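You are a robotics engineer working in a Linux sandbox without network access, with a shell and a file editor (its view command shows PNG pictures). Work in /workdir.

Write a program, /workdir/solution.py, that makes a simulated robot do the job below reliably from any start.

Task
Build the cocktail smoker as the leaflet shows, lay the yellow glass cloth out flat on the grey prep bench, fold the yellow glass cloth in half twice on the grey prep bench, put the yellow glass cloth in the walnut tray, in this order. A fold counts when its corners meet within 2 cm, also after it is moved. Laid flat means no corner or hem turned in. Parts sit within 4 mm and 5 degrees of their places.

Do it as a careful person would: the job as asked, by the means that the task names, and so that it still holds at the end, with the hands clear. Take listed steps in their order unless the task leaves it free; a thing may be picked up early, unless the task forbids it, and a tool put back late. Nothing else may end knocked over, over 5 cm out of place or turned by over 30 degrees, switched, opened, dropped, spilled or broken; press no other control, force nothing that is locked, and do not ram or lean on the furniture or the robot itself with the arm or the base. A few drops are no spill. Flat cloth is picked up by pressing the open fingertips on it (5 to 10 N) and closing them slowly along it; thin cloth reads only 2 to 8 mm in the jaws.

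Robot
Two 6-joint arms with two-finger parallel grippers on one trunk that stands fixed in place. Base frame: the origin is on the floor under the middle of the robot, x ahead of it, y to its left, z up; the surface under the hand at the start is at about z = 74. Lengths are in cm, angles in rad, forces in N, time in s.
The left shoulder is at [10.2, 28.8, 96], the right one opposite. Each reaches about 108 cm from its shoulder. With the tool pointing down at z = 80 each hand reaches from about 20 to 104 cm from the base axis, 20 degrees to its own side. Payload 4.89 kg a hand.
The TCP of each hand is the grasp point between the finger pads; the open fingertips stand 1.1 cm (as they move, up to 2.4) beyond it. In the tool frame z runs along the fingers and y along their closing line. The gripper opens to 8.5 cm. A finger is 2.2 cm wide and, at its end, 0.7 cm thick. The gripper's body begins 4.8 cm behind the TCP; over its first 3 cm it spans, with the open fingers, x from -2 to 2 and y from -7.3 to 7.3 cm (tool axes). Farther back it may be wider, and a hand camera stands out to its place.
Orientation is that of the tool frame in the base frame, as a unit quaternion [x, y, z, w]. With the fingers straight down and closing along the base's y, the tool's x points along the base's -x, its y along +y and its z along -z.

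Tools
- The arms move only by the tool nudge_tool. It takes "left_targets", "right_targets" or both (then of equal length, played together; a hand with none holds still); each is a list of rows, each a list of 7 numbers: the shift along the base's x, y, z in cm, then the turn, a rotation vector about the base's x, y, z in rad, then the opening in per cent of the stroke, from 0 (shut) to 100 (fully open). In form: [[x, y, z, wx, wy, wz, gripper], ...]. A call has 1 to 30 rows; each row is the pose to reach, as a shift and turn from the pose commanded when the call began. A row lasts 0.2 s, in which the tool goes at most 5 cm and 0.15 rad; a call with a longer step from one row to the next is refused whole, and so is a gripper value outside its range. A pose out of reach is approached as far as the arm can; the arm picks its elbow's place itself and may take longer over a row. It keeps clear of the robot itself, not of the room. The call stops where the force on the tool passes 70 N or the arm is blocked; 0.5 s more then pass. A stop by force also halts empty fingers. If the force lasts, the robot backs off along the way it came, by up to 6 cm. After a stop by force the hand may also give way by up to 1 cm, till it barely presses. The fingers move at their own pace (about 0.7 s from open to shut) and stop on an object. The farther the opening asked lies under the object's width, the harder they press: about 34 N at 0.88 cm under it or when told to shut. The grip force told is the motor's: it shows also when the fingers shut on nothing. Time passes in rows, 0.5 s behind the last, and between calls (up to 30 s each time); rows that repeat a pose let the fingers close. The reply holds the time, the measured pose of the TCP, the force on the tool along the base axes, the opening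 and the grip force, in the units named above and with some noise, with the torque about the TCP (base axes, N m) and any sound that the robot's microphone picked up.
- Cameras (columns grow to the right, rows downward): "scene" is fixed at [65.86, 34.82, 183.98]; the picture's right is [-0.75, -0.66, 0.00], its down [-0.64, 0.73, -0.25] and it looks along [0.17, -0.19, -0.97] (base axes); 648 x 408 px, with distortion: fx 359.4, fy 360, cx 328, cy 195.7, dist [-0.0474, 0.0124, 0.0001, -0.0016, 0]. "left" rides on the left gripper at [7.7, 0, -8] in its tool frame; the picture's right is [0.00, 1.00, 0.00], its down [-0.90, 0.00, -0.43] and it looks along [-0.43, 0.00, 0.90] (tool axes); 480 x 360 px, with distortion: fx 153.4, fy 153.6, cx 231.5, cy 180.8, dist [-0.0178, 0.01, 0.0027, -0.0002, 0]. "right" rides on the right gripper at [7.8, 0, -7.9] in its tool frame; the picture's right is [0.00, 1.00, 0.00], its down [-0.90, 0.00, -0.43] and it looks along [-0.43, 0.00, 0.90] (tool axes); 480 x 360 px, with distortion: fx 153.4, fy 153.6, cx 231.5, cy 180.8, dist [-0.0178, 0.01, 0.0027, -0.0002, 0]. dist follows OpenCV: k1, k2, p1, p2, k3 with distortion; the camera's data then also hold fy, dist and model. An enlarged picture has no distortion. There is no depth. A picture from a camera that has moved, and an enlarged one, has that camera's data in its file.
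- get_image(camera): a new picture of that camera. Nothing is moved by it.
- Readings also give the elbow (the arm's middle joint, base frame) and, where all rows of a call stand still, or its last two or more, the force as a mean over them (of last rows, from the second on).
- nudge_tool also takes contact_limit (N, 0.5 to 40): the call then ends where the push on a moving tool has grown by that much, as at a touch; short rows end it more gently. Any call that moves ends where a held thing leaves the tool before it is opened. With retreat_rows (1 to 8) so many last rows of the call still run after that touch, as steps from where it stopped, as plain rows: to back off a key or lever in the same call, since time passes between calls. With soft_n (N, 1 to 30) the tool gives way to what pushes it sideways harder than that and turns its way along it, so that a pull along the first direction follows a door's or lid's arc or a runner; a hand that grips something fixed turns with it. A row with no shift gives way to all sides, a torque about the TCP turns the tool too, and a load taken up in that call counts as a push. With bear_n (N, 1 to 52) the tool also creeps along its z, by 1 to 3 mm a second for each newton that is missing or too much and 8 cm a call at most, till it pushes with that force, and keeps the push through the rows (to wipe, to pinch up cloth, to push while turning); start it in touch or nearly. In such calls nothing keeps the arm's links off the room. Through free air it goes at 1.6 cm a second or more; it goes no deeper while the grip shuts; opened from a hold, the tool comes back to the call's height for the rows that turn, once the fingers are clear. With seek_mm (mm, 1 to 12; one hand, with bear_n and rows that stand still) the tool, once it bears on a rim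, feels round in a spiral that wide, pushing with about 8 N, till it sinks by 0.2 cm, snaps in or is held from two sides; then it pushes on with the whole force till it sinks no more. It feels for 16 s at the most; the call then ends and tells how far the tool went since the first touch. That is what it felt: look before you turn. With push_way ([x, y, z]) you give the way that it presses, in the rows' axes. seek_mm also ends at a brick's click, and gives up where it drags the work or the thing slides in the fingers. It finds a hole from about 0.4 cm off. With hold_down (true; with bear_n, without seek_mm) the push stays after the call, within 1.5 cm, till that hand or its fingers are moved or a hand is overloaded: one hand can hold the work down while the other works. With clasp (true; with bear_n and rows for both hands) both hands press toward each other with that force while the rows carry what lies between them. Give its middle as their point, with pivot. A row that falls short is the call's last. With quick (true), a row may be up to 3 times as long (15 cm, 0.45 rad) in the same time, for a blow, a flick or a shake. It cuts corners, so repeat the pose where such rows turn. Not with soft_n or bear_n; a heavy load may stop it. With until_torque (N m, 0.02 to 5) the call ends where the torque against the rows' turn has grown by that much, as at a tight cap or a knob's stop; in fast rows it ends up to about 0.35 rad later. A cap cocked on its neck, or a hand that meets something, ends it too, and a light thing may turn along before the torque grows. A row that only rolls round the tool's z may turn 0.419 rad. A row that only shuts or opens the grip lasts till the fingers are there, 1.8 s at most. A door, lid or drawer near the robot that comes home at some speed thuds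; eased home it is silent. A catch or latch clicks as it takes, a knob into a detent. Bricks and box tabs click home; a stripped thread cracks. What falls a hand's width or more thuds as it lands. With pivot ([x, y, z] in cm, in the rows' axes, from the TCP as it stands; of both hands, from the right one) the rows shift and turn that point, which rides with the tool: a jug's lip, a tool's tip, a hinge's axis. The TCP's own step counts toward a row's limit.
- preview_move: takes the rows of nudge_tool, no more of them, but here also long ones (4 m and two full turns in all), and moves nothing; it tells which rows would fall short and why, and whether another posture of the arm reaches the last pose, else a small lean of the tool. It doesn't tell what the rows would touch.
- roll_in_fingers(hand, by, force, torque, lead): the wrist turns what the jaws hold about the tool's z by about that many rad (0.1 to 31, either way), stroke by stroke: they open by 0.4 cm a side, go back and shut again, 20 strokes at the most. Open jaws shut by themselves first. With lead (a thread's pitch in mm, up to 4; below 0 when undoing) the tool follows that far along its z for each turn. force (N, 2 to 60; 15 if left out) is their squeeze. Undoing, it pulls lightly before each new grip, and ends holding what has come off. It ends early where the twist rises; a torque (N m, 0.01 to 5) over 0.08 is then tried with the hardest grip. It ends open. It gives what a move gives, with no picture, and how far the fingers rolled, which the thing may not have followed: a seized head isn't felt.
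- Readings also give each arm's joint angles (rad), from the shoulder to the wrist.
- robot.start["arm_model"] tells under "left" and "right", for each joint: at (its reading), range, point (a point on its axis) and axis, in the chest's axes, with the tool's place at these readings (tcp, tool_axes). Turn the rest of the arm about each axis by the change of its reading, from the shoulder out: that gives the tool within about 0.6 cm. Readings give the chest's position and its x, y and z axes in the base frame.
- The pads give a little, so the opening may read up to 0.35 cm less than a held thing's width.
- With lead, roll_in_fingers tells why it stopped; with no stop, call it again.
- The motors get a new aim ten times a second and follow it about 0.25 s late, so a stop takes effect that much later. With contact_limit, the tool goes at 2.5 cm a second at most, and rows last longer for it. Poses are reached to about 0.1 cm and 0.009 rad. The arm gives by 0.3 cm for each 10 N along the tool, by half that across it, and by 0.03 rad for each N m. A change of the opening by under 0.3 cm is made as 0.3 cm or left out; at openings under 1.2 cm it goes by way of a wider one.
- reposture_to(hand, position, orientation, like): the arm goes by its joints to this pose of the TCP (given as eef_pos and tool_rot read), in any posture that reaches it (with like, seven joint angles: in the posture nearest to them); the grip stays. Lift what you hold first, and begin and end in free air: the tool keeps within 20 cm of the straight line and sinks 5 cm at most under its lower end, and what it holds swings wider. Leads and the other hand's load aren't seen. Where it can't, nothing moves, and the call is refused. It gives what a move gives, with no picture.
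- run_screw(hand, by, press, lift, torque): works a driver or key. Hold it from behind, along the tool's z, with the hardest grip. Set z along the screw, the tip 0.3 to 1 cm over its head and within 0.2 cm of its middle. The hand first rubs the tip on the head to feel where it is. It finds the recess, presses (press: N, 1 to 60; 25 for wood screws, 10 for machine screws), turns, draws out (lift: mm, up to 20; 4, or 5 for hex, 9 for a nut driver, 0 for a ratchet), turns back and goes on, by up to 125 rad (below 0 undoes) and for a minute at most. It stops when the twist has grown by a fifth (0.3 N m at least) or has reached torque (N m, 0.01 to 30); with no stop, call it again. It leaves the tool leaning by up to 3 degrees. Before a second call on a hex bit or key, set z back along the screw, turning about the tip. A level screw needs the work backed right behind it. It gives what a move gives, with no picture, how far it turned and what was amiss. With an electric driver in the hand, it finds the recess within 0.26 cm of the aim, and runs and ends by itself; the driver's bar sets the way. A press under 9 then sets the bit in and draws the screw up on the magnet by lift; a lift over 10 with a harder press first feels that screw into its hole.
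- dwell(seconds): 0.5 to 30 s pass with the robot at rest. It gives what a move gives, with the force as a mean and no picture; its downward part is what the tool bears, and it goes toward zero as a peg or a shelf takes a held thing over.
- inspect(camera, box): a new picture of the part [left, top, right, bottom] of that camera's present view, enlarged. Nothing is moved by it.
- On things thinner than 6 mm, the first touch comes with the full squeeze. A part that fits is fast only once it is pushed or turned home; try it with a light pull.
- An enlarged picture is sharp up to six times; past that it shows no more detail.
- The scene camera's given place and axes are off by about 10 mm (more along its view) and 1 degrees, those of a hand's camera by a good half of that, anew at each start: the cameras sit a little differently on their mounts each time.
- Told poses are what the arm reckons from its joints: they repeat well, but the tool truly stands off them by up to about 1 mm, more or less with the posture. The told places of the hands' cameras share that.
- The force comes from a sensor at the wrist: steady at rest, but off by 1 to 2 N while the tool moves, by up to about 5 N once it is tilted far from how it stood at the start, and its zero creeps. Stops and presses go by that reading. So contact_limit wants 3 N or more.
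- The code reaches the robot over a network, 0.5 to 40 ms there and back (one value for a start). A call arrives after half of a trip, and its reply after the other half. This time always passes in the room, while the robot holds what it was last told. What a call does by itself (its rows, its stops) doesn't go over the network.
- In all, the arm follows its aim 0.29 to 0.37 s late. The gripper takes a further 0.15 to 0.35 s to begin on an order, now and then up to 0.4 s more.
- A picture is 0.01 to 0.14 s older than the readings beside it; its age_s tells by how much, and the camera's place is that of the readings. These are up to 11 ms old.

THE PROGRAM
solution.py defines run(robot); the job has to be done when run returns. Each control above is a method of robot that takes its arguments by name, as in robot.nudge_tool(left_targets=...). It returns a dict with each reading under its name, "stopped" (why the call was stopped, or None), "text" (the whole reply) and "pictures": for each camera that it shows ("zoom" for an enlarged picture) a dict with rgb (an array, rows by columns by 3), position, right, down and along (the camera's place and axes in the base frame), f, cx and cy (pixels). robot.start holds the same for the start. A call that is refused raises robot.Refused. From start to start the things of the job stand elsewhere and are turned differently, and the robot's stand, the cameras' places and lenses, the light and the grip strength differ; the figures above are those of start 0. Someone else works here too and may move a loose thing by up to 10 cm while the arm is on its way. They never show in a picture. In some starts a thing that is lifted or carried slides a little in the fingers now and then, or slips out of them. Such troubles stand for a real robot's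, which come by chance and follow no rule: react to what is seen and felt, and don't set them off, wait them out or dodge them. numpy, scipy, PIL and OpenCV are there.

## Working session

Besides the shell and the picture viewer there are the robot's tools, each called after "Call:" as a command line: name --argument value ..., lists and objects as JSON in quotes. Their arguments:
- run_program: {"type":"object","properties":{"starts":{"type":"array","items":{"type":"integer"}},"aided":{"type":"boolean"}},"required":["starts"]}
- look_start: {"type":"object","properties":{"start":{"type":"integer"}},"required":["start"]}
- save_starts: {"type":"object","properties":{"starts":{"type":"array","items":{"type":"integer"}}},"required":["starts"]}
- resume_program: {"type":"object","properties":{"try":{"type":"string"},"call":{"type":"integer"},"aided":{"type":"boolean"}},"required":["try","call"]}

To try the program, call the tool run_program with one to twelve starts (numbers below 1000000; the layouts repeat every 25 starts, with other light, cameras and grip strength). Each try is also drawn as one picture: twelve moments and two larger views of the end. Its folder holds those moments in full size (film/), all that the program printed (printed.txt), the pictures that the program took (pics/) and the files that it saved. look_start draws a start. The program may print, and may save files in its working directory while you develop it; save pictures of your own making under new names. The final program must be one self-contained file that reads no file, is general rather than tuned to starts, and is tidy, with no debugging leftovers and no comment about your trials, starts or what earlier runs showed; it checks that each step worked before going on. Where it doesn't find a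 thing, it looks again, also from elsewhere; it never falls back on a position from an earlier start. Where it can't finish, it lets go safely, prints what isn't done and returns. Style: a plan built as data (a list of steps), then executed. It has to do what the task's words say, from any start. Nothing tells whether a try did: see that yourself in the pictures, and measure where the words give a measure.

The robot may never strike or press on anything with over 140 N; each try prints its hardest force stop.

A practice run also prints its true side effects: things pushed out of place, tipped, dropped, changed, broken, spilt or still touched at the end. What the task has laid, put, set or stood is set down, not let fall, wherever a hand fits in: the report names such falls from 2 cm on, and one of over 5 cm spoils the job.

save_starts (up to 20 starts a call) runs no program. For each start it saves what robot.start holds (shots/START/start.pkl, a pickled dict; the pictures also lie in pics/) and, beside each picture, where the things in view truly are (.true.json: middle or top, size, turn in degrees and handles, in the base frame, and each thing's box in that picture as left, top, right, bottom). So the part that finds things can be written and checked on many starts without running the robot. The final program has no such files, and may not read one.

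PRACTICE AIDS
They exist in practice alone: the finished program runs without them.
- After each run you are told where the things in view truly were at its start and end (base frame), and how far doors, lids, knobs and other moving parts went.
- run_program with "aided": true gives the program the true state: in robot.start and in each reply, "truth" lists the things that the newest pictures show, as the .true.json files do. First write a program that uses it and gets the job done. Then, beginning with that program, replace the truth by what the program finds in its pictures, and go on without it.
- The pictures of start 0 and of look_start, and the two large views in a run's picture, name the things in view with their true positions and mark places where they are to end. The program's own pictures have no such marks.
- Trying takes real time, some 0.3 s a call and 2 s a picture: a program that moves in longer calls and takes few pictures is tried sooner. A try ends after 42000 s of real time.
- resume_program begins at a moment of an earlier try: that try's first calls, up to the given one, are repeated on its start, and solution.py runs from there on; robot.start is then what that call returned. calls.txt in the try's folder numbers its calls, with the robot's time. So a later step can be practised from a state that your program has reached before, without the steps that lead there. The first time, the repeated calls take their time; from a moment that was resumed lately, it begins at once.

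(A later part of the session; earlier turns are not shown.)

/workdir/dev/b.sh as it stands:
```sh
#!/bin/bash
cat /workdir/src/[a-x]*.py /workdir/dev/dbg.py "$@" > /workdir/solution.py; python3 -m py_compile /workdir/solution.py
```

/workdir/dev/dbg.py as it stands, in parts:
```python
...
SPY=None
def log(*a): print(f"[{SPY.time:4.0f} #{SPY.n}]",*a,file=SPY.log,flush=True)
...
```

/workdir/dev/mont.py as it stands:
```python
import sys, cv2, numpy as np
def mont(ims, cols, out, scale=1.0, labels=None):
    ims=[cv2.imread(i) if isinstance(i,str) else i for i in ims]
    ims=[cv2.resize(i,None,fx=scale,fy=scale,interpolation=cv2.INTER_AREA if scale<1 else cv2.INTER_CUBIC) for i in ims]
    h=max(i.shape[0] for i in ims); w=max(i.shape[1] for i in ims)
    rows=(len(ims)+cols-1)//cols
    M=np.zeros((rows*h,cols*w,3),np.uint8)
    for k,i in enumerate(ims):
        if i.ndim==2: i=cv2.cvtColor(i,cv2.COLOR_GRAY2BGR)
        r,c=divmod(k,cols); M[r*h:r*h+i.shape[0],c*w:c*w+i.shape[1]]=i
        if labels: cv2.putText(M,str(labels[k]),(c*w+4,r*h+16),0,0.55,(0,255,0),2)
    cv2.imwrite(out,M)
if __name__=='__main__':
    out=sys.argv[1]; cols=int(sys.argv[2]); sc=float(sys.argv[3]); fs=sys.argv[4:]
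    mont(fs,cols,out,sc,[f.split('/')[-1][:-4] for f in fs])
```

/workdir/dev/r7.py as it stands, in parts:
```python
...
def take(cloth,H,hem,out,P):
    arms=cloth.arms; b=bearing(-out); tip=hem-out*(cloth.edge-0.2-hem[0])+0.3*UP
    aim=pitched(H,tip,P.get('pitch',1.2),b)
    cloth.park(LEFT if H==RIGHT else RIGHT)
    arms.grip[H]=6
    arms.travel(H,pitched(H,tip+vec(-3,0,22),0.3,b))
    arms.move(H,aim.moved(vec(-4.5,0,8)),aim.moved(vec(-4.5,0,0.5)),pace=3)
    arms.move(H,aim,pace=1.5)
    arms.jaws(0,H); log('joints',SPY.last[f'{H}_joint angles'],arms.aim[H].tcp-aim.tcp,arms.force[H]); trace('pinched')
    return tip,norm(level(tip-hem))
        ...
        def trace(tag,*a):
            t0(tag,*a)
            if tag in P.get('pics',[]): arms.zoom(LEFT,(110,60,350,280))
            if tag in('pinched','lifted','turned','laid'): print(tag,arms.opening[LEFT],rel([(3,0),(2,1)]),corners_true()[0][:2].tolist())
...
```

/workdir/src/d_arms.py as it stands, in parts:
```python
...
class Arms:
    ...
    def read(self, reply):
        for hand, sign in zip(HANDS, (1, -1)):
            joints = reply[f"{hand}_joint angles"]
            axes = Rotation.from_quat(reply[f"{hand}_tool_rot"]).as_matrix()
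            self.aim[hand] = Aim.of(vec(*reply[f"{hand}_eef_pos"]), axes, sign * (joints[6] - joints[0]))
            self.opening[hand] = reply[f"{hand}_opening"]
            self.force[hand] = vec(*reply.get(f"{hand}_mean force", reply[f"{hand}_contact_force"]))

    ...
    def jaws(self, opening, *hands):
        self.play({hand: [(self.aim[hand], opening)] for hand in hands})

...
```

Call:
resume_program --try "runs/033_start17" --call 92 --aided true

```text
start 17: the program ran to its end; ended at 226 s after 19 calls; force stops 0; side effects: glass cloth is still touched; picture: runs/039_start17/film.png
truly, at the start (base frame, cm): serving slate middle [65.4, 36.7, 75.1], turned -10.0 degrees; small rocks glass middle [88.7, 44.4, 78.7], turned 138.0 degrees; oak smoker top middle [92.3, 27.2, 77.0], turned -26.0 degrees; steel burner cup middle [84.0, 28.7, 76.2], turned 91.0 degrees; dark smoker lid middle [77.2, 28.2, 75.7], turned -27.0 degrees; yellow glass cloth middle [81.9, -1.3, 76.0], its own corners [[84.1, -10.0, 74.1], [72.7, -2.2, 74.4], [70.1, -5.6, 74.4], [95.0, 2.1, 74.1]], 34% lying open; grey prep bench top [96.8, 2.3, 74.0], turned -90.0 degrees; cloth tray top [76.7, -36.9, 74.6], turned -103.0 degrees; smoker board middle [86.8, 35.6, 74.4], turned -90.0 degrees; walnut tray middle [76.7, -36.9, 75.3], turned -103.0 degrees
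truly, at the end (base frame, cm): serving slate middle [65.4, 36.7, 75.1], turned -10.0 degrees; small rocks glass middle [88.7, 44.4, 78.7], turned 138.0 degrees; oak smoker top middle [92.3, 27.2, 77.0], turned -26.0 degrees; steel burner cup middle [84.0, 28.7, 76.2], turned 91.0 degrees; dark smoker lid middle [77.2, 28.2, 75.7], turned -27.0 degrees; yellow glass cloth middle [73.8, 6.4, 74.3], its own corners [[93.3, -0.7, 74.3], [53.7, 1.0, 73.4], [54.6, 1.2, 72.6], [93.4, 0.2, 74.3]], 50% lying open; grey prep bench top [96.8, 2.3, 74.0], turned -90.0 degrees; cloth tray top [76.7, -36.9, 74.6], turned -103.0 degrees; walnut tray middle [76.7, -36.9, 75.3], turned -103.0 degrees; small white bowl middle [65.3, -62.2, 75.4], turned 180.0 degrees; smoker board middle [86.8, 35.6, 74.4], turned -90.0 degrees
slid [0.  0.9 0. ] [0.5 0.  0. ]
pinched 0.29 [0.1 0.9 0. ] [ 0.9  0.2 -0.8] [[93.3, -0.7, 74.3], [53.7, 1.0, 73.4]]
TROUBLE KeyError('left_joint angles')
```

```bash
cd /workdir; grep -E "end|joints|STOP|GAP|Err" runs/039_start17/log.txt; python3 dev/mont.py view/a.png 3 1.0 $(ls runs/039_start17/pics/*zoom.png | tail -6)
```

```text
[ 195 #0] end [59.69  7.23 74.  ] 3.097327260642211 13.445263437070697
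[ 212 #8] end [54.6   7.28 74.  ] 3.0818716369406856 13.062978347950176
    arms.jaws(0,H); trace('pinched'); log('joints',SPY.last[f'{H}_joint angles'],arms.aim[H].tcp-aim.tcp,arms.force[H])
KeyError: 'left_joint angles'
```

View /workdir/view/a.png

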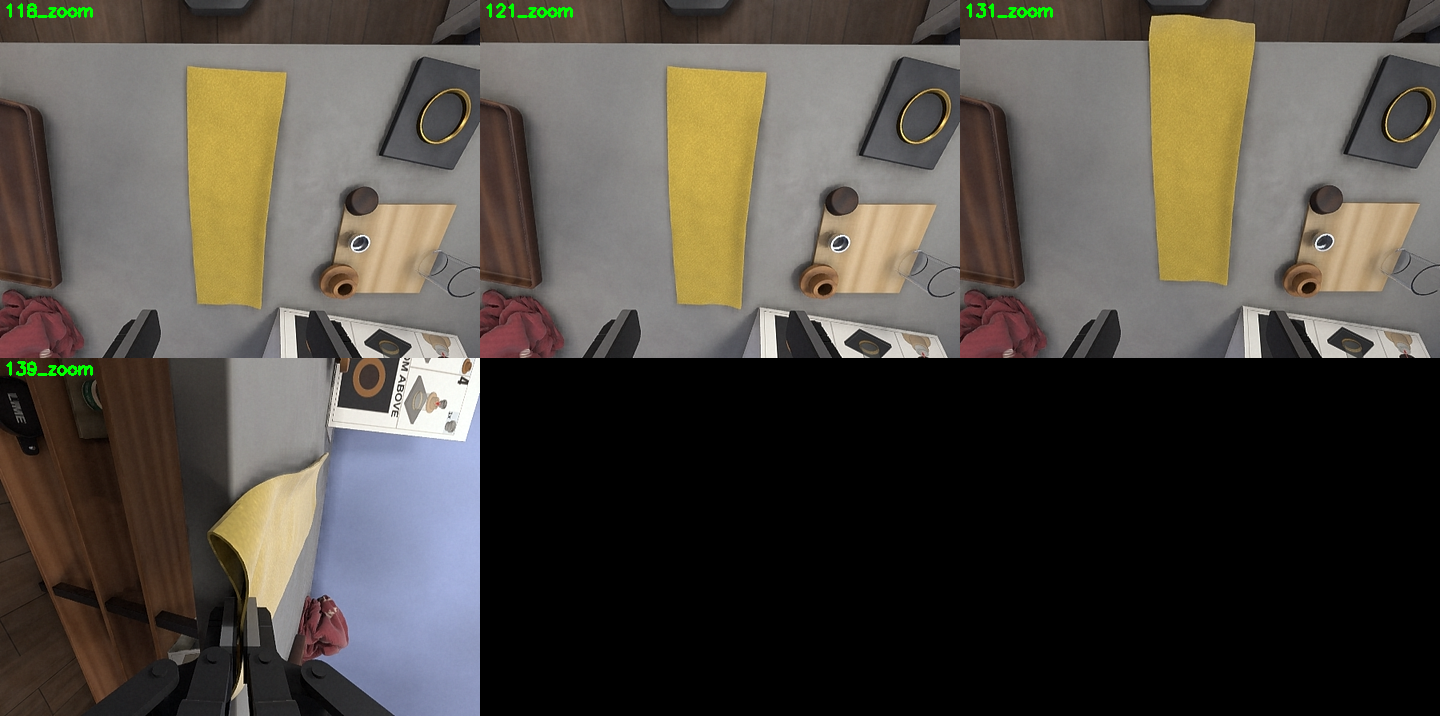

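```bash
cd /workdir && python3 - <<'EOF'
s=open('dev/r7.py').read()
s=s.replace("arms.jaws(0,H); trace('pinched'); log('joints',SPY.last[f'{H}_joint angles'],arms.aim[H].tcp-aim.tcp,arms.force[H])","arms.jaws(0,H); log('joints',SPY.last[f'{H}_joint angles'],arms.aim[H].tcp-aim.tcp,arms.force[H]); trace('pinched')")
open('dev/r7.py','w').write(s)
EOF
echo '{"pics":["lifted","laid"]}' > dev/par.json; dev/b.sh dev/r4.py dev/r7.py
```

```text
(no output)
```

Call:
resume_program --try "runs/033_start17" --call 92 --aided true

```text
start 17: the program ran to its end; ended at 254 s after 34 calls; force stops 0; side effects: none; picture: runs/040_start17/film.png
truly, at the start (base frame, cm): serving slate middle [65.4, 36.7, 75.1], turned -10.0 degrees; small rocks glass middle [88.7, 44.4, 78.7], turned 138.0 degrees; oak smoker top middle [92.3, 27.2, 77.0], turned -26.0 degrees; steel burner cup middle [84.0, 28.7, 76.2], turned 91.0 degrees; dark smoker lid middle [77.2, 28.2, 75.7], turned -27.0 degrees; yellow glass cloth middle [81.9, -1.3, 76.0], its own corners [[84.1, -10.0, 74.1], [72.7, -2.2, 74.4], [70.1, -5.6, 74.4], [95.0, 2.1, 74.1]], 34% lying open; grey prep bench top [96.8, 2.3, 74.0], turned -90.0 degrees; cloth tray top [76.7, -36.9, 74.6], turned -103.0 degrees; smoker board middle [86.8, 35.6, 74.4], turned -90.0 degrees; walnut tray middle [76.7, -36.9, 75.3], turned -103.0 degrees
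truly, at the end (base frame, cm): serving slate middle [65.4, 36.7, 75.1], turned -10.0 degrees; small rocks glass middle [88.7, 44.4, 78.7], turned 138.0 degrees; oak smoker top middle [92.3, 27.2, 77.0], turned -26.0 degrees; steel burner cup middle [84.0, 28.7, 76.2], turned 91.0 degrees; dark smoker lid middle [77.2, 28.2, 75.7], turned -27.0 degrees; yellow glass cloth middle [67.8, 5.2, 74.5], its own corners [[59.2, -1.6, 74.1], [58.9, -1.7, 74.9], [59.8, 1.0, 74.4], [59.1, -1.2, 74.2]], 26% lying open; grey prep bench top [96.8, 2.3, 74.0], turned -90.0 degrees; cloth tray top [76.7, -36.9, 74.6], turned -103.0 degrees; walnut tray middle [76.7, -36.9, 75.3], turned -103.0 degrees; small white bowl middle [65.3, -62.2, 75.4], turned 180.0 degrees; smoker board middle [86.8, 35.6, 74.4], turned -90.0 degrees
slid [0.1 0.9 0. ] [0.5 0.  0. ]
pinched 1.08 [0.1 0.9 0. ] [ 0.5 -0.1 -0.1] [[93.5, -0.7, 74.3], [54.0, 1.1, 73.4]]
lifted 0.29 [-1.4  0.7  0.3] [-1.9  1.5 -1. ] [[80.7, -0.1, 76.6], [74.9, 1.0, 114.2]]
turned 0.29 [0.1 0.6 0.2] [-3.9  2.5 -2.3] [[59.6, -1.6, 74.1], [83.6, 0.2, 93.9]]
laid 0.29 [-0.1  0.5  0.1] [ 1.3  2.7 -0.4] [[59.6, -1.6, 74.1], [59.2, -1.2, 74.8]]
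{'pics': ['lifted', 'laid']} [-0.3 -0.1  0.8] [0.6 2.6 0.3] [-0.1  0.4  0.1] [0.9, 2.3, 0.4, 2.9, 2.7, 0.9]
```

```bash
cd /workdir; R=$(ls -d runs/*_start17 | tail -1); echo $R; grep -E "end|joints|STOP|GAP|Err" $R/log.txt; python3 dev/mont.py view/a.png 2 1.0 $(ls $R/pics/*zoom.png | tail -4)
```

```text
runs/040_start17
[ 195 #0] end [59.69  7.23 74.  ] 3.097327260642211 13.445263437070697
[ 212 #8] end [54.55  7.26 74.  ] 3.09917959846655 13.142017482240751
[ 226 #13] joints [0.6, 1.133, 0.0, 2.061, 4.334, 2.094, -1.346] [0.07 0.02 0.  ] [-3.42 -1.8   0.7 ]
[ 236 #15] end2 [58.9   5.27 74.  ] -3.0535107976802935 13.410569063028625
```

View /workdir/view/a.png

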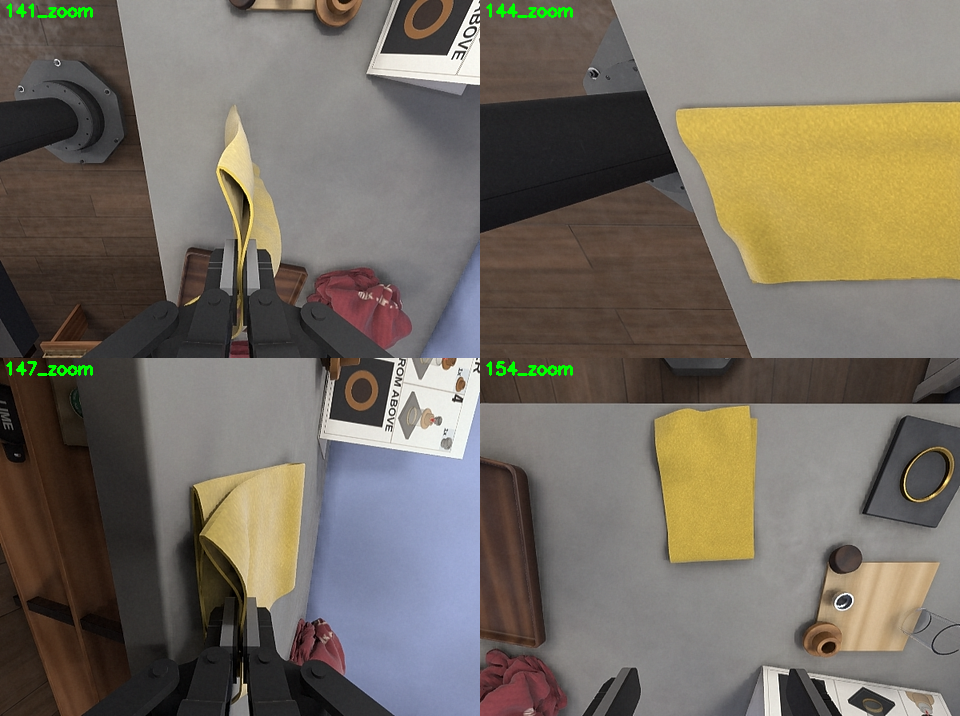

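```bash
cd /workdir && ls . src dev && wc -l src/* dev/*.py && cat src/a_base.py src/b_picture.py
```

```text
.:
__pycache__
dev
pics
runs
shots
solution.py
src
start0
view

dev:
b.sh
caps.py
cl.py
data.py
dbg.py
e1.py
e10.py
e11.py
e12.py
e13.py
e2.py
e3.py
e4.py
e5.py
e6.py
e7.py
e8.py
e9.py
errs.pkl
g_cloth_old.txt
lay.py
lib.py
mk.sh
mont.py
mount_11.pkl
mount_12.pkl
mount_13.pkl
mount_14.pkl
mount_15.pkl
mount_16.pkl
mount_17.pkl
mount_18.pkl
mount_19.pkl
mount_3.pkl
mount_7.pkl
mount_9.pkl
over.pkl
par.json
pv.sh
r1.py
r2.py
r3.py
r4.py
r5.py
r6.py
r7.py
s1.py
s2.py
sum.sh
t1.py
t10.py
t11.py
t12.py
t13.py
t2.py
t3.py
t4.py
t5.py
t6.py
t7.py
t8.py
t9.py
tv.py
v.py

src:
a_base.py
b_picture.py
c_parts.py
d_arms.py
e_smoker.py
f_view.py
g_cloth.py
    75 src/a_base.py
    80 src/b_picture.py
   226 src/c_parts.py
   181 src/d_arms.py
   255 src/e_smoker.py
   140 src/f_view.py
   284 src/g_cloth.py
    23 dev/caps.py
    65 dev/cl.py
     3 dev/data.py
    46 dev/dbg.py
    21 dev/e1.py
    25 dev/e10.py
    20 dev/e11.py
    23 dev/e12.py
    34 dev/e13.py
    23 dev/e2.py
    20 dev/e3.py
    12 dev/e4.py
    16 dev/e5.py
    22 dev/e6.py
    12 dev/e7.py
    23 dev/e8.py
    32 dev/e9.py
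    15 dev/lay.py
   101 dev/lib.py
    15 dev/mont.py
    13 dev/r1.py
    17 dev/r2.py
    17 dev/r3.py
    53 dev/r4.py
     7 dev/r5.py
    16 dev/r6.py
    57 dev/r7.py
    39 dev/s1.py
    26 dev/s2.py
     8 dev/t1.py
    16 dev/t10.py
     6 dev/t11.py
    33 dev/t12.py
    11 dev/t13.py
    30 dev/t2.py
    18 dev/t3.py
    18 dev/t4.py
    12 dev/t5.py
    16 dev/t6.py
    16 dev/t7.py
     9 dev/t8.py
    11 dev/t9.py
    24 dev/tv.py
    12 dev/v.py
  2277 total
"""Builds the cocktail smoker, lays the glass cloth flat, folds it twice and puts it in the tray.

Lengths are in cm, angles in rad, forces in N; places are in the robot's base frame.
"""
from dataclasses import dataclass, replace
from functools import cached_property
from typing import Callable

import cv2
import numpy as np
from scipy import ndimage
from scipy.spatial.transform import Rotation

LEFT, RIGHT = HANDS = ("left", "right")
BENCH = 74.0
UP = np.array([0.0, 0.0, 1.0])
ARM_BASE = {LEFT: np.array([6.0, 42.0, 96.0]), RIGHT: np.array([6.0, -42.0, 96.0])}


class Trouble(Exception):
    """A step can't be finished."""


# ---------------------------------------------------------------- geometry

def vec(*values):
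    return np.array(values, float)


def norm(v):
    return np.linalg.norm(v, axis=-1)


def unit(v):
    return v / np.maximum(norm(v), 1e-9)[..., None]


def level(v):
    """The horizontal part of a vector."""
    return vec(v[0], v[1], 0)


def at_height(point, z):
    return vec(point[0], point[1], z)


def heading(angle):
    return vec(np.cos(angle), np.sin(angle), 0)


def bearing(v):
    return np.arctan2(v[1], v[0])


def wrap(angle, period=2 * np.pi):
    return (angle + period / 2) % period - period / 2


def angle_between(a, b):
    return np.arctan2(norm(np.cross(a, b)), a @ b)


def turn(rotation_vector):
    return Rotation.from_rotvec(rotation_vector).as_matrix()


def swing(a, b):
    """The rotation vector of the shortest turn from direction a to direction b."""
    return unit(np.cross(a, b)) * angle_between(a, b)


def leaning(angle, toward):
    """The unit vector that leans from the vertical by an angle toward a bearing."""
    return np.cos(angle) * UP + np.sin(angle) * heading(toward)


# ---------------------------------------------------------------- pictures

@dataclass
class Picture:
    """A picture without distortion; the columns of axes are its right, down and along."""
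    rgb: np.ndarray
    eye: np.ndarray
    axes: np.ndarray
    f: float
    centre: np.ndarray

    @staticmethod
    def of(shot):
        axes = Rotation.from_matrix(np.column_stack([shot[k] for k in ("right", "down", "along")])).as_matrix()
        return Picture(np.asarray(shot["rgb"]), vec(*shot["position"]), axes, shot["f"], vec(shot["cx"], shot["cy"]))

    def mounted(self, error):
        """The picture with its camera's place corrected by a shift and a turn in its own axes."""
        return replace(self, eye=self.eye + self.axes @ error[:3], axes=self.axes @ turn(error[3:]))

    def pixels(self, points):
        local = (points - self.eye) @ self.axes
        return self.centre + self.f * local[..., :2] / np.maximum(local[..., 2:], 0.1)

    def on_level(self, pixels, z):
        """Where the rays through pixels meet the height z."""
        flat = (np.asarray(pixels, float) - self.centre) / self.f
        rays = np.concatenate([flat, np.ones_like(flat[..., :1])], -1) @ self.axes.T
        return self.eye + rays * (z - self.eye[2]) / rays[..., 2:]

    def shows(self, points):
        pixels = self.pixels(points)
        return ((pixels > 1) & (pixels < np.array(self.rgb.shape[1::-1]) - 2)).all(-1)

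    @cached_property
    def edges(self):
        """Thin edges, each as its strength (0 to 1) times the unit vector of twice its bearing."""
        smooth = cv2.GaussianBlur(np.sqrt(self.rgb.astype(np.float32) + 10), (0, 0), 1.0)
        dx, dy = (cv2.Sobel(smooth, cv2.CV_32F, i, 1 - i) / 8 for i in (1, 0))
        tensor = np.dstack([(dx * dx - dy * dy).mean(2), (2 * dx * dy).mean(2)])
        soft = np.hypot(*(cv2.GaussianBlur(d, (0, 0), 3.5) for d in (dx, dy)))
        crisp = np.sqrt(norm(tensor)) - np.sqrt((soft ** 2).mean(2))
        faint = max(0.04, 4 * np.sqrt(np.median(norm(tensor))))
        dx, dy = ((d * 30 / faint).astype(np.int16) for d in (dx, dy))
        strength = (cv2.Canny(dx, dy, 20, 30, L2gradient=True) > 0) * (crisp / faint - 0.4).clip(0, 1)
        return (unit(tensor) * strength[..., None]).astype(np.float32)

    @cached_property
    def shades(self):
        """Lightness, red over green and green over blue, as logarithms."""
        log = np.log(cv2.GaussianBlur(self.rgb.astype(np.float32), (0, 0), 0.8) + 4)
        return np.dstack([log.mean(2), log[..., 0] - log[..., 1], log[..., 1] - log[..., 2]])

    @cached_property
    def tints(self):
        """The shades against the grey of the bench, for a picture that shows mostly bench."""
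        return self.shades - np.median(self.shades[::4, ::4], axis=(0, 1))


def sample(image, pixels):
    """An image's values at a grid of pixels; zero outside it."""
    return cv2.remap(image, pixels.astype(np.float32), None, cv2.INTER_LINEAR)


def mosaic(plain, tiles):
    """Joins enlarged pictures of one view, at the exposure of that view's plain picture."""
    f = tiles[0].f
    corners = np.array([((vec(*t.rgb.shape[1::-1]) - 1) * k - t.centre) * f / t.f for t in tiles for k in (0, 1)])
    centre = -corners.min(0)
    size = (corners.max(0) + centre).astype(int)
    grid = np.dstack(np.meshgrid(np.arange(size[0]), np.arange(size[1]))) - centre
    joined = sample(plain.rgb.astype(np.float32), grid * plain.f / f + plain.centre)
    for tile in tiles:
        pixels = grid * tile.f / f + tile.centre
        inside = ((pixels >= 0) & (pixels <= vec(*tile.rgb.shape[1::-1]) - 1)).all(-1)
        values = sample(tile.rgb.astype(np.float32), pixels)[inside]
        joined[inside] = values * np.median(joined[inside][::7] / (values[::7] + 1), axis=0)
    return replace(tiles[0], rgb=joined.clip(0, 255).astype(np.uint8), centre=centre)
```

```bash
cd /workdir && cat src/d_arms.py src/f_view.py
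```

```text
# ---------------------------------------------------------------- the arms

STROKE = 8.5
FINGERS_DOWN = np.diag([-1.0, 1.0, -1.0])
CLEAR_HEIGHT = BENCH + 20


def finger_length(opening):
    """How far the fingertips stand beyond the TCP."""
    return 2.4 - 1.3 * ((opening - 0.5) / 8) ** 2


@dataclass(frozen=True)
class Aim:
    """A pose of the tool: fingers down, turned by yaw, then leaned by a horizontal rotation vector."""
    tcp: np.ndarray
    yaw: float = 0.0
    lean: np.ndarray = (0.0, 0.0, 0.0)

    @staticmethod
    def of(tcp, axes, yaw_near=0.0):
        lean = swing(-UP, axes[:, 2])
        yaw = bearing(-turn(-lean) @ axes[:, 0])
        return Aim(tcp, yaw_near + wrap(yaw - yaw_near), lean)

    @cached_property
    def axes(self):
        return turn(self.lean) @ turn(self.yaw * UP) @ FINGERS_DOWN

    def point(self, local):
        return self.tcp + local @ self.axes.T

    def moved(self, shift):
        return replace(self, tcp=self.tcp + shift)

    def raised_to(self, z):
        return self.moved(max(0, z - self.tcp[2]) * UP)

    def toward(self, other, share):
        mix = [(1 - share) * np.asarray(a) + share * np.asarray(b)
               for a, b in ((self.tcp, other.tcp), (self.yaw, other.yaw), (self.lean, other.lean))]
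        return Aim(*mix)


def spare_reach(hand, aim):
    """How much farther the arm could stretch, or its wrist sink toward the bench, with the tool at this aim."""
    wrist = aim.point(vec(0, 0, -24.2)) - ARM_BASE[hand]
    outward = heading(bearing(wrist) + np.arcsin(min(1, 13.4 / norm(wrist[:2]))) * (1 if hand == LEFT else -1))
    wrist = wrist - 10 * unit(np.cross(aim.axes[:, 2], np.cross(UP, outward)))
    stretch = 81.7 - np.hypot(wrist @ outward, wrist[2])
    x, _, z = ARM_BASE[hand] + wrist
    return min(stretch, max(z - (BENCH + 10), 47 - x))


def within_reach(hand, aim, pivot=0.0, spare=1.0, level_jaws=False):
    """The aim, leaned outward about a point on the tool's axis as little as the arm needs;
    with level_jaws only about the jaws' closing line."""
    pivot = vec(0, 0, pivot)
    outward = np.cross(-UP, unit(level(aim.tcp - ARM_BASE[hand])))
    if level_jaws:
        outward = aim.axes[:, 1] * np.sign(aim.axes[:, 1] @ outward)
    for angle in np.arange(0, 0.8 if level_jaws else 1.2, 0.02):
        axes = turn(angle * outward) @ aim.axes
        leaned = Aim.of(aim.point(pivot) - axes @ pivot, axes, aim.yaw)
        if spare_reach(hand, leaned) > spare:
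            return leaned
    raise Trouble(f"the {hand} hand can't reach {np.round(aim.tcp)}")


class Arms:
    """The robot's two hands and their cameras."""

    def __init__(self, robot):
        self.robot = robot
        self.aim, self.opening, self.force = {}, {}, {}
        self.read(robot.start)
        self.grip = dict(self.opening)
        self.mount = {hand: np.zeros(6) for hand in HANDS}
        self.cameras = {}
        for hand in HANDS:
            picture, aim = self.plain(hand), self.aim[hand]
            self.cameras[hand] = replace(picture, eye=(picture.eye - aim.tcp) @ aim.axes, axes=aim.axes.T @ picture.axes)

    def read(self, reply):
        for hand, sign in zip(HANDS, (1, -1)):
            joints = reply[f"{hand}_joint angles"]
            axes = Rotation.from_quat(reply[f"{hand}_tool_rot"]).as_matrix()
            self.aim[hand] = Aim.of(vec(*reply[f"{hand}_eef_pos"]), axes, sign * (joints[6] - joints[0]))
            self.opening[hand] = reply[f"{hand}_opening"]
            self.force[hand] = vec(*reply.get(f"{hand}_mean force", reply[f"{hand}_contact_force"]))

    def play(self, rows, **options):
        """Plays rows (aim, opening) for each hand named; tells why they were stopped, if they were."""
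        for first in range(0, max(map(len, rows.values())), 30):
            targets = {}
            for hand, all_rows in rows.items():
                start = self.aim[hand] if first == 0 else all_rows[first - 1][0]
                targets[f"{hand}_targets"] = [
                    [*map(float, aim.tcp - start.tcp),
                     *map(float, Rotation.from_matrix(aim.axes @ start.axes.T).as_rotvec()),
                     float(np.clip(100 * opening / STROKE, 0, 100))]
                    for aim, opening in all_rows[first:first + 30]]
                self.grip[hand] = all_rows[first:first + 30][-1][1]
            reply = self.robot.nudge_tool(**targets, **options)
            self.read(reply)
            if reply["stopped"]:
                return reply["stopped"]
        return None

    def follow(self, way, pace=4.0, rest=1, **options):
        """Moves through a list of {hand: aim} at pace cm a row; tells why it was stopped, if it was."""
        last = {hand: self.aim[hand] for hand in way[0]}
        rows = {hand: [] for hand in last}
        for goals in way:
            count = int(np.ceil(max(max(norm(goal.tcp - last[hand].tcp) / pace, 0.01,
                                        np.hypot(goal.yaw - last[hand].yaw, norm(np.subtract(goal.lean, last[hand].lean))) / 0.12)
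                                    for hand, goal in goals.items())))
            for hand, goal in goals.items():
                rows[hand] += [(last[hand].toward(goal, (i + 1) / count), self.grip[hand]) for i in range(count)]
            last = goals
        return self.play({hand: r + r[-1:] * rest for hand, r in rows.items()}, **options)

    def move(self, hand, *aims, **options):
        return self.follow([{hand: aim} for aim in aims], **options)

    def travel(self, hand, aim, height=CLEAR_HEIGHT, pace=4.0):
        """Goes to an aim over everything lower than the TCP at that height."""
        ends = [within_reach(hand, end.raised_to(height), spare=0.3) for end in (self.aim[hand], aim)]
        return self.move(hand, *ends, aim, pace=pace, rest=2)

    def feel(self, hand, aim, pace, force=4.0):
        """Moves toward an aim till something is touched; tells how far short of it the hand is."""
        self.move(hand, aim, pace=pace, rest=0, contact_limit=force)
        return norm(aim.tcp - self.aim[hand].tcp)

    def jaws(self, opening, *hands):
        self.play({hand: [(self.aim[hand], opening)] for hand in hands})

    def press(self, aims, force, openings):
        """Bears down with the fingertips while the hands follow {hand: aims} and the jaws those openings."""
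        return self.play({hand: list(zip(way, openings)) for hand, way in aims.items()},
                         bear_n=force, push_way=[0, 0, -1])

    def plain(self, hand):
        return Picture.of(self.robot.get_image(camera=hand)["pictures"][hand])

    def zoom(self, hand, box):
        return Picture.of(self.robot.inspect(camera=hand, box=[int(x) for x in box])["pictures"]["zoom"])

    def camera(self, hand):
        """The hand's camera as it stands, without a new picture."""
        camera, aim = self.cameras[hand], self.aim[hand]
        return replace(camera, eye=aim.point(camera.eye), axes=aim.axes @ camera.axes).mounted(self.mount[hand])

    def close_up(self, hand, point, radius):
        """An enlarged picture of what lies within radius of a point."""
        camera = self.camera(hand)
        half = camera.f * radius / max(norm(point - camera.eye) - radius / 2, 1)
        size = vec(*camera.rgb.shape[1::-1])
        middle = camera.pixels(point).clip(20, size - 20)
        return self.zoom(hand, [*(middle - half).clip(0), *np.minimum(middle + half, size)]).mounted(self.mount[hand])

    def overview(self, hand):
        """A sharp picture of all that the camera sees above the fingers."""
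        height, width = self.cameras[hand].rgb.shape[:2]
        tiles = [self.zoom(hand, vec(column, row, column + 1, row + 1) * np.tile([width, height], 2) / 3)
                 for row in range(2) for column in range(3)]
        return mosaic(self.plain(hand), tiles).mounted(self.mount[hand])

    def viewpoint(self, hand, point, distance, toward, slant, pitch, roll=0.0):
        """The aim from which the camera sees a point from that distance, looking toward a bearing at a slant
        from the vertical, with the tool pitched and rolled so much; both slant more where reach is short."""
        for more in np.arange(0, 1, 0.05):
            lean = -(pitch + more) * heading(toward + np.pi / 2) + roll * heading(toward)
            eye = point + distance * leaning(slant + more, toward + np.pi)
            aim = Aim(eye - Aim(eye, toward, lean).axes @ self.cameras[hand].eye, toward, lean)
            if spare_reach(hand, aim) > 1:
                return aim
        raise Trouble(f"the {hand} camera can't get near {np.round(point)}")



# ---------------------------------------------------------------- seeing the cloth and the tray

CLOTH = vec(40.0, 27.0)
TRAY = vec(31.0, 25.0, 2.6)
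QUADRANTS = np.array([(1, 1), (-1, 1), (-1, -1), (1, -1)])


@dataclass(frozen=True)
class Box:
    """A rectangle on the bench; its long side, size[0], runs along its bearing."""
    middle: np.ndarray
    bearing: float
    size: np.ndarray

    @property
    def axes(self):
        return np.array([heading(self.bearing), heading(self.bearing + np.pi / 2)])

    @property
    def corners(self):
        return self.middle + QUADRANTS * self.size[:2] / 2 @ self.axes


@dataclass(frozen=True)
class Corner:
    """A corner of an outline, the bearing into the cloth there, and how unlike a hemmed corner it is."""
    point: np.ndarray
    inward: float
    flaw: float


@dataclass(frozen=True)
class Outline:
    """The cloth's outline from above, as evenly spaced points in anticlockwise order."""
    rim: np.ndarray
    SPACING = 0.1

    @staticmethod
    def through(points):
        points = ndimage.gaussian_filter1d(points, 1.0, axis=0, mode="wrap")
        points = np.vstack([points, points[:1]])
        run = np.concatenate([[0], np.cumsum(norm(np.diff(points, axis=0)))])
        steps = np.arange(0, run[-1], Outline.SPACING)
        outline = Outline(np.column_stack([np.interp(steps, run, values) for values in points.T]))
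        return outline if outline.area > 0 else Outline(outline.rim[::-1])

    @cached_property
    def area(self):
        return np.cross(self.rim, np.roll(self.rim, -1, 0))[:, 2].sum() / 2

    @cached_property
    def box(self):
        """The smallest rectangle round the outline."""
        (x, y), size, degrees = cv2.minAreaRect(self.rim[:, :2].astype(np.float32))
        angle = np.radians(degrees + 90 * (size[0] < size[1]))
        return Box(vec(x, y, BENCH), wrap(angle, np.pi), vec(max(size), min(size)))

    @cached_property
    def tips(self):
        """The outline's points that reach farthest into the corners of its box."""
        return self.rim[(self.rim @ (QUADRANTS @ self.box.axes).T).argmax(0)]

    def bends(self):
        """For each sharp bend: where its straightened sides meet, their directions, and how crooked they are."""
        count = len(self.rim)
        back, on = (np.roll(self.rim, steps, 0) - self.rim for steps in (25, -25))
        angles = np.arctan2(np.cross(on, back)[:, 2], (on * back).sum(1)) % (2 * np.pi)
        for i in np.flatnonzero((angles == ndimage.minimum_filter1d(angles, 30, mode="wrap")) & (angles < 2.3)):
            runs = [self.rim[(i + sign * np.arange(5, 33)) % count] for sign in (-1, 1)]
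            middles = [run.mean(0) for run in runs]
            sides = [unit(np.linspace(-1, 1, len(run)) @ run) for run in runs]
            crooked = max(np.cross(run, side)[:, 2].std() for run, side in zip(runs, sides))
            sine = np.cross(*sides)[2]
            if sine < -0.5:
                yield middles[0] + sides[0] * np.cross(middles[1] - middles[0], sides[1])[2] / sine, sides, crooked


class TopView:
    """A picture redrawn as a map of one level over the bench."""
    CELL = 0.15
    X, Y = np.arange(48, 112, CELL), np.arange(-70, 70, CELL)

    def __init__(self, picture, z=BENCH + 0.2):
        self.grid = np.dstack([*np.meshgrid(self.X, self.Y, indexing="ij"), np.full((len(self.X), len(self.Y)), z)])
        self.seen = picture.shows(self.grid)
        self.light, self.red, self.yellow = np.moveaxis(sample(picture.shades, picture.pixels(self.grid)), 2, 0)
        self.dye = self.yellow - 1.3 * self.red
        self.dye -= np.percentile(self.dye[self.seen], 45)
        self.cloth = (self.dye > 0.2) & self.seen

    def values(self, shade, points):
        return sample(shade, (points[..., [1, 0]] - vec(self.Y[0], self.X[0])) / self.CELL)

    @cached_property
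    def corners(self):
        """The outline's bends, those first that look most like a hemmed corner which lies flat and free."""
        corners, steps = [], np.arange(0.5, 3.6, self.CELL)
        for point, sides, crooked in self.outline.bends():
            patch = point + steps[:, None, None] * sides[0] + steps[:, None] * sides[1]
            faded = np.median(self.dye[self.cloth]) - self.values(self.dye, patch).min()
            flaws = (abs(angle_between(*sides) - np.pi / 2) / 0.45, crooked / 0.06,
                     self.values(self.light, patch).std() / 0.03, faded / 0.25)
            corners.append(Corner(point, bearing(sum(sides)), sum(flaws)))
        return sorted(corners, key=lambda corner: corner.flaw)

    @cached_property
    def outline(self):
        """The outline of the largest yellow patch, if there is one of some size."""
        contours = cv2.findContours(self.cloth.astype(np.uint8), cv2.RETR_EXTERNAL, cv2.CHAIN_APPROX_NONE)[0]
        columns, rows = max(contours, key=cv2.contourArea, default=np.zeros((1, 1, 2), int))[:, 0].T
        outline = Outline.through(at_height(self.grid[0, 0], BENCH) + self.CELL * np.column_stack([rows, columns, 0 * rows]))
        return outline if len(rows) > 200 and outline.area > 60 else None

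    def free_strip(self, y):
        """The bench's near edge, and the span of y round that one in which nothing but the cloth lies."""
        red, yellow = (shade - np.median(shade[self.seen & ~self.cloth]) for shade in (self.red, self.yellow))
        wooden = (red > 0.07) & (yellow < 2.5 * red) & self.seen
        taken = ndimage.binary_opening(wooden & ~ndimage.binary_dilation(self.cloth, iterations=12), iterations=2)
        band = np.abs(self.Y - y) < 12
        floor = taken[:, band].sum(1) > 0.5 * self.seen[:, band].sum(1)
        edge = self.X[floor & (self.X < 70)].max(initial=55)
        blocked = self.Y[taken[(self.X > edge + 3) & (self.X < edge + CLOTH[0] + 3)].sum(0) > 6]
        return edge, blocked[blocked < y].max(initial=y - 25), blocked[blocked > y].min(initial=y + 25)

    def tray(self, edge):
        """The tray's box, if a walnut patch of its size shows beyond the bench's near edge."""
        step = 2
        walnut = (self.red > 0.15) & (self.red < 0.75) & (self.yellow > 0.25 * self.red) & (self.yellow < self.red + 0.1)
        walnut = (walnut & self.seen & (self.X > edge + 0.5)[:, None])[::step, ::step].astype(np.float32)
        offsets = np.dstack([*np.mgrid[-80:81, -80:81], np.zeros((161, 161))]) * step * self.CELL
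        fits = []
        for angle in np.radians(np.arange(-90, 90, 3)):
            outside = (np.abs(offsets @ Box(0, angle, TRAY).axes.T) - TRAY[:2] / 2).max(2)
            on, off = outside < 0, (outside > 0) & (outside < 2)
            response = cv2.filter2D(walnut, -1, on / on.sum() - off / off.sum(), borderType=cv2.BORDER_CONSTANT)
            fits.append((response.max(), angle, self.grid[::step, ::step].reshape(-1, 3)[response.argmax()]))
        likeness, angle, middle = max(fits, key=lambda entry: entry[0])
        return Box(at_height(middle, BENCH), angle, TRAY) if likeness > 0.55 else None
```

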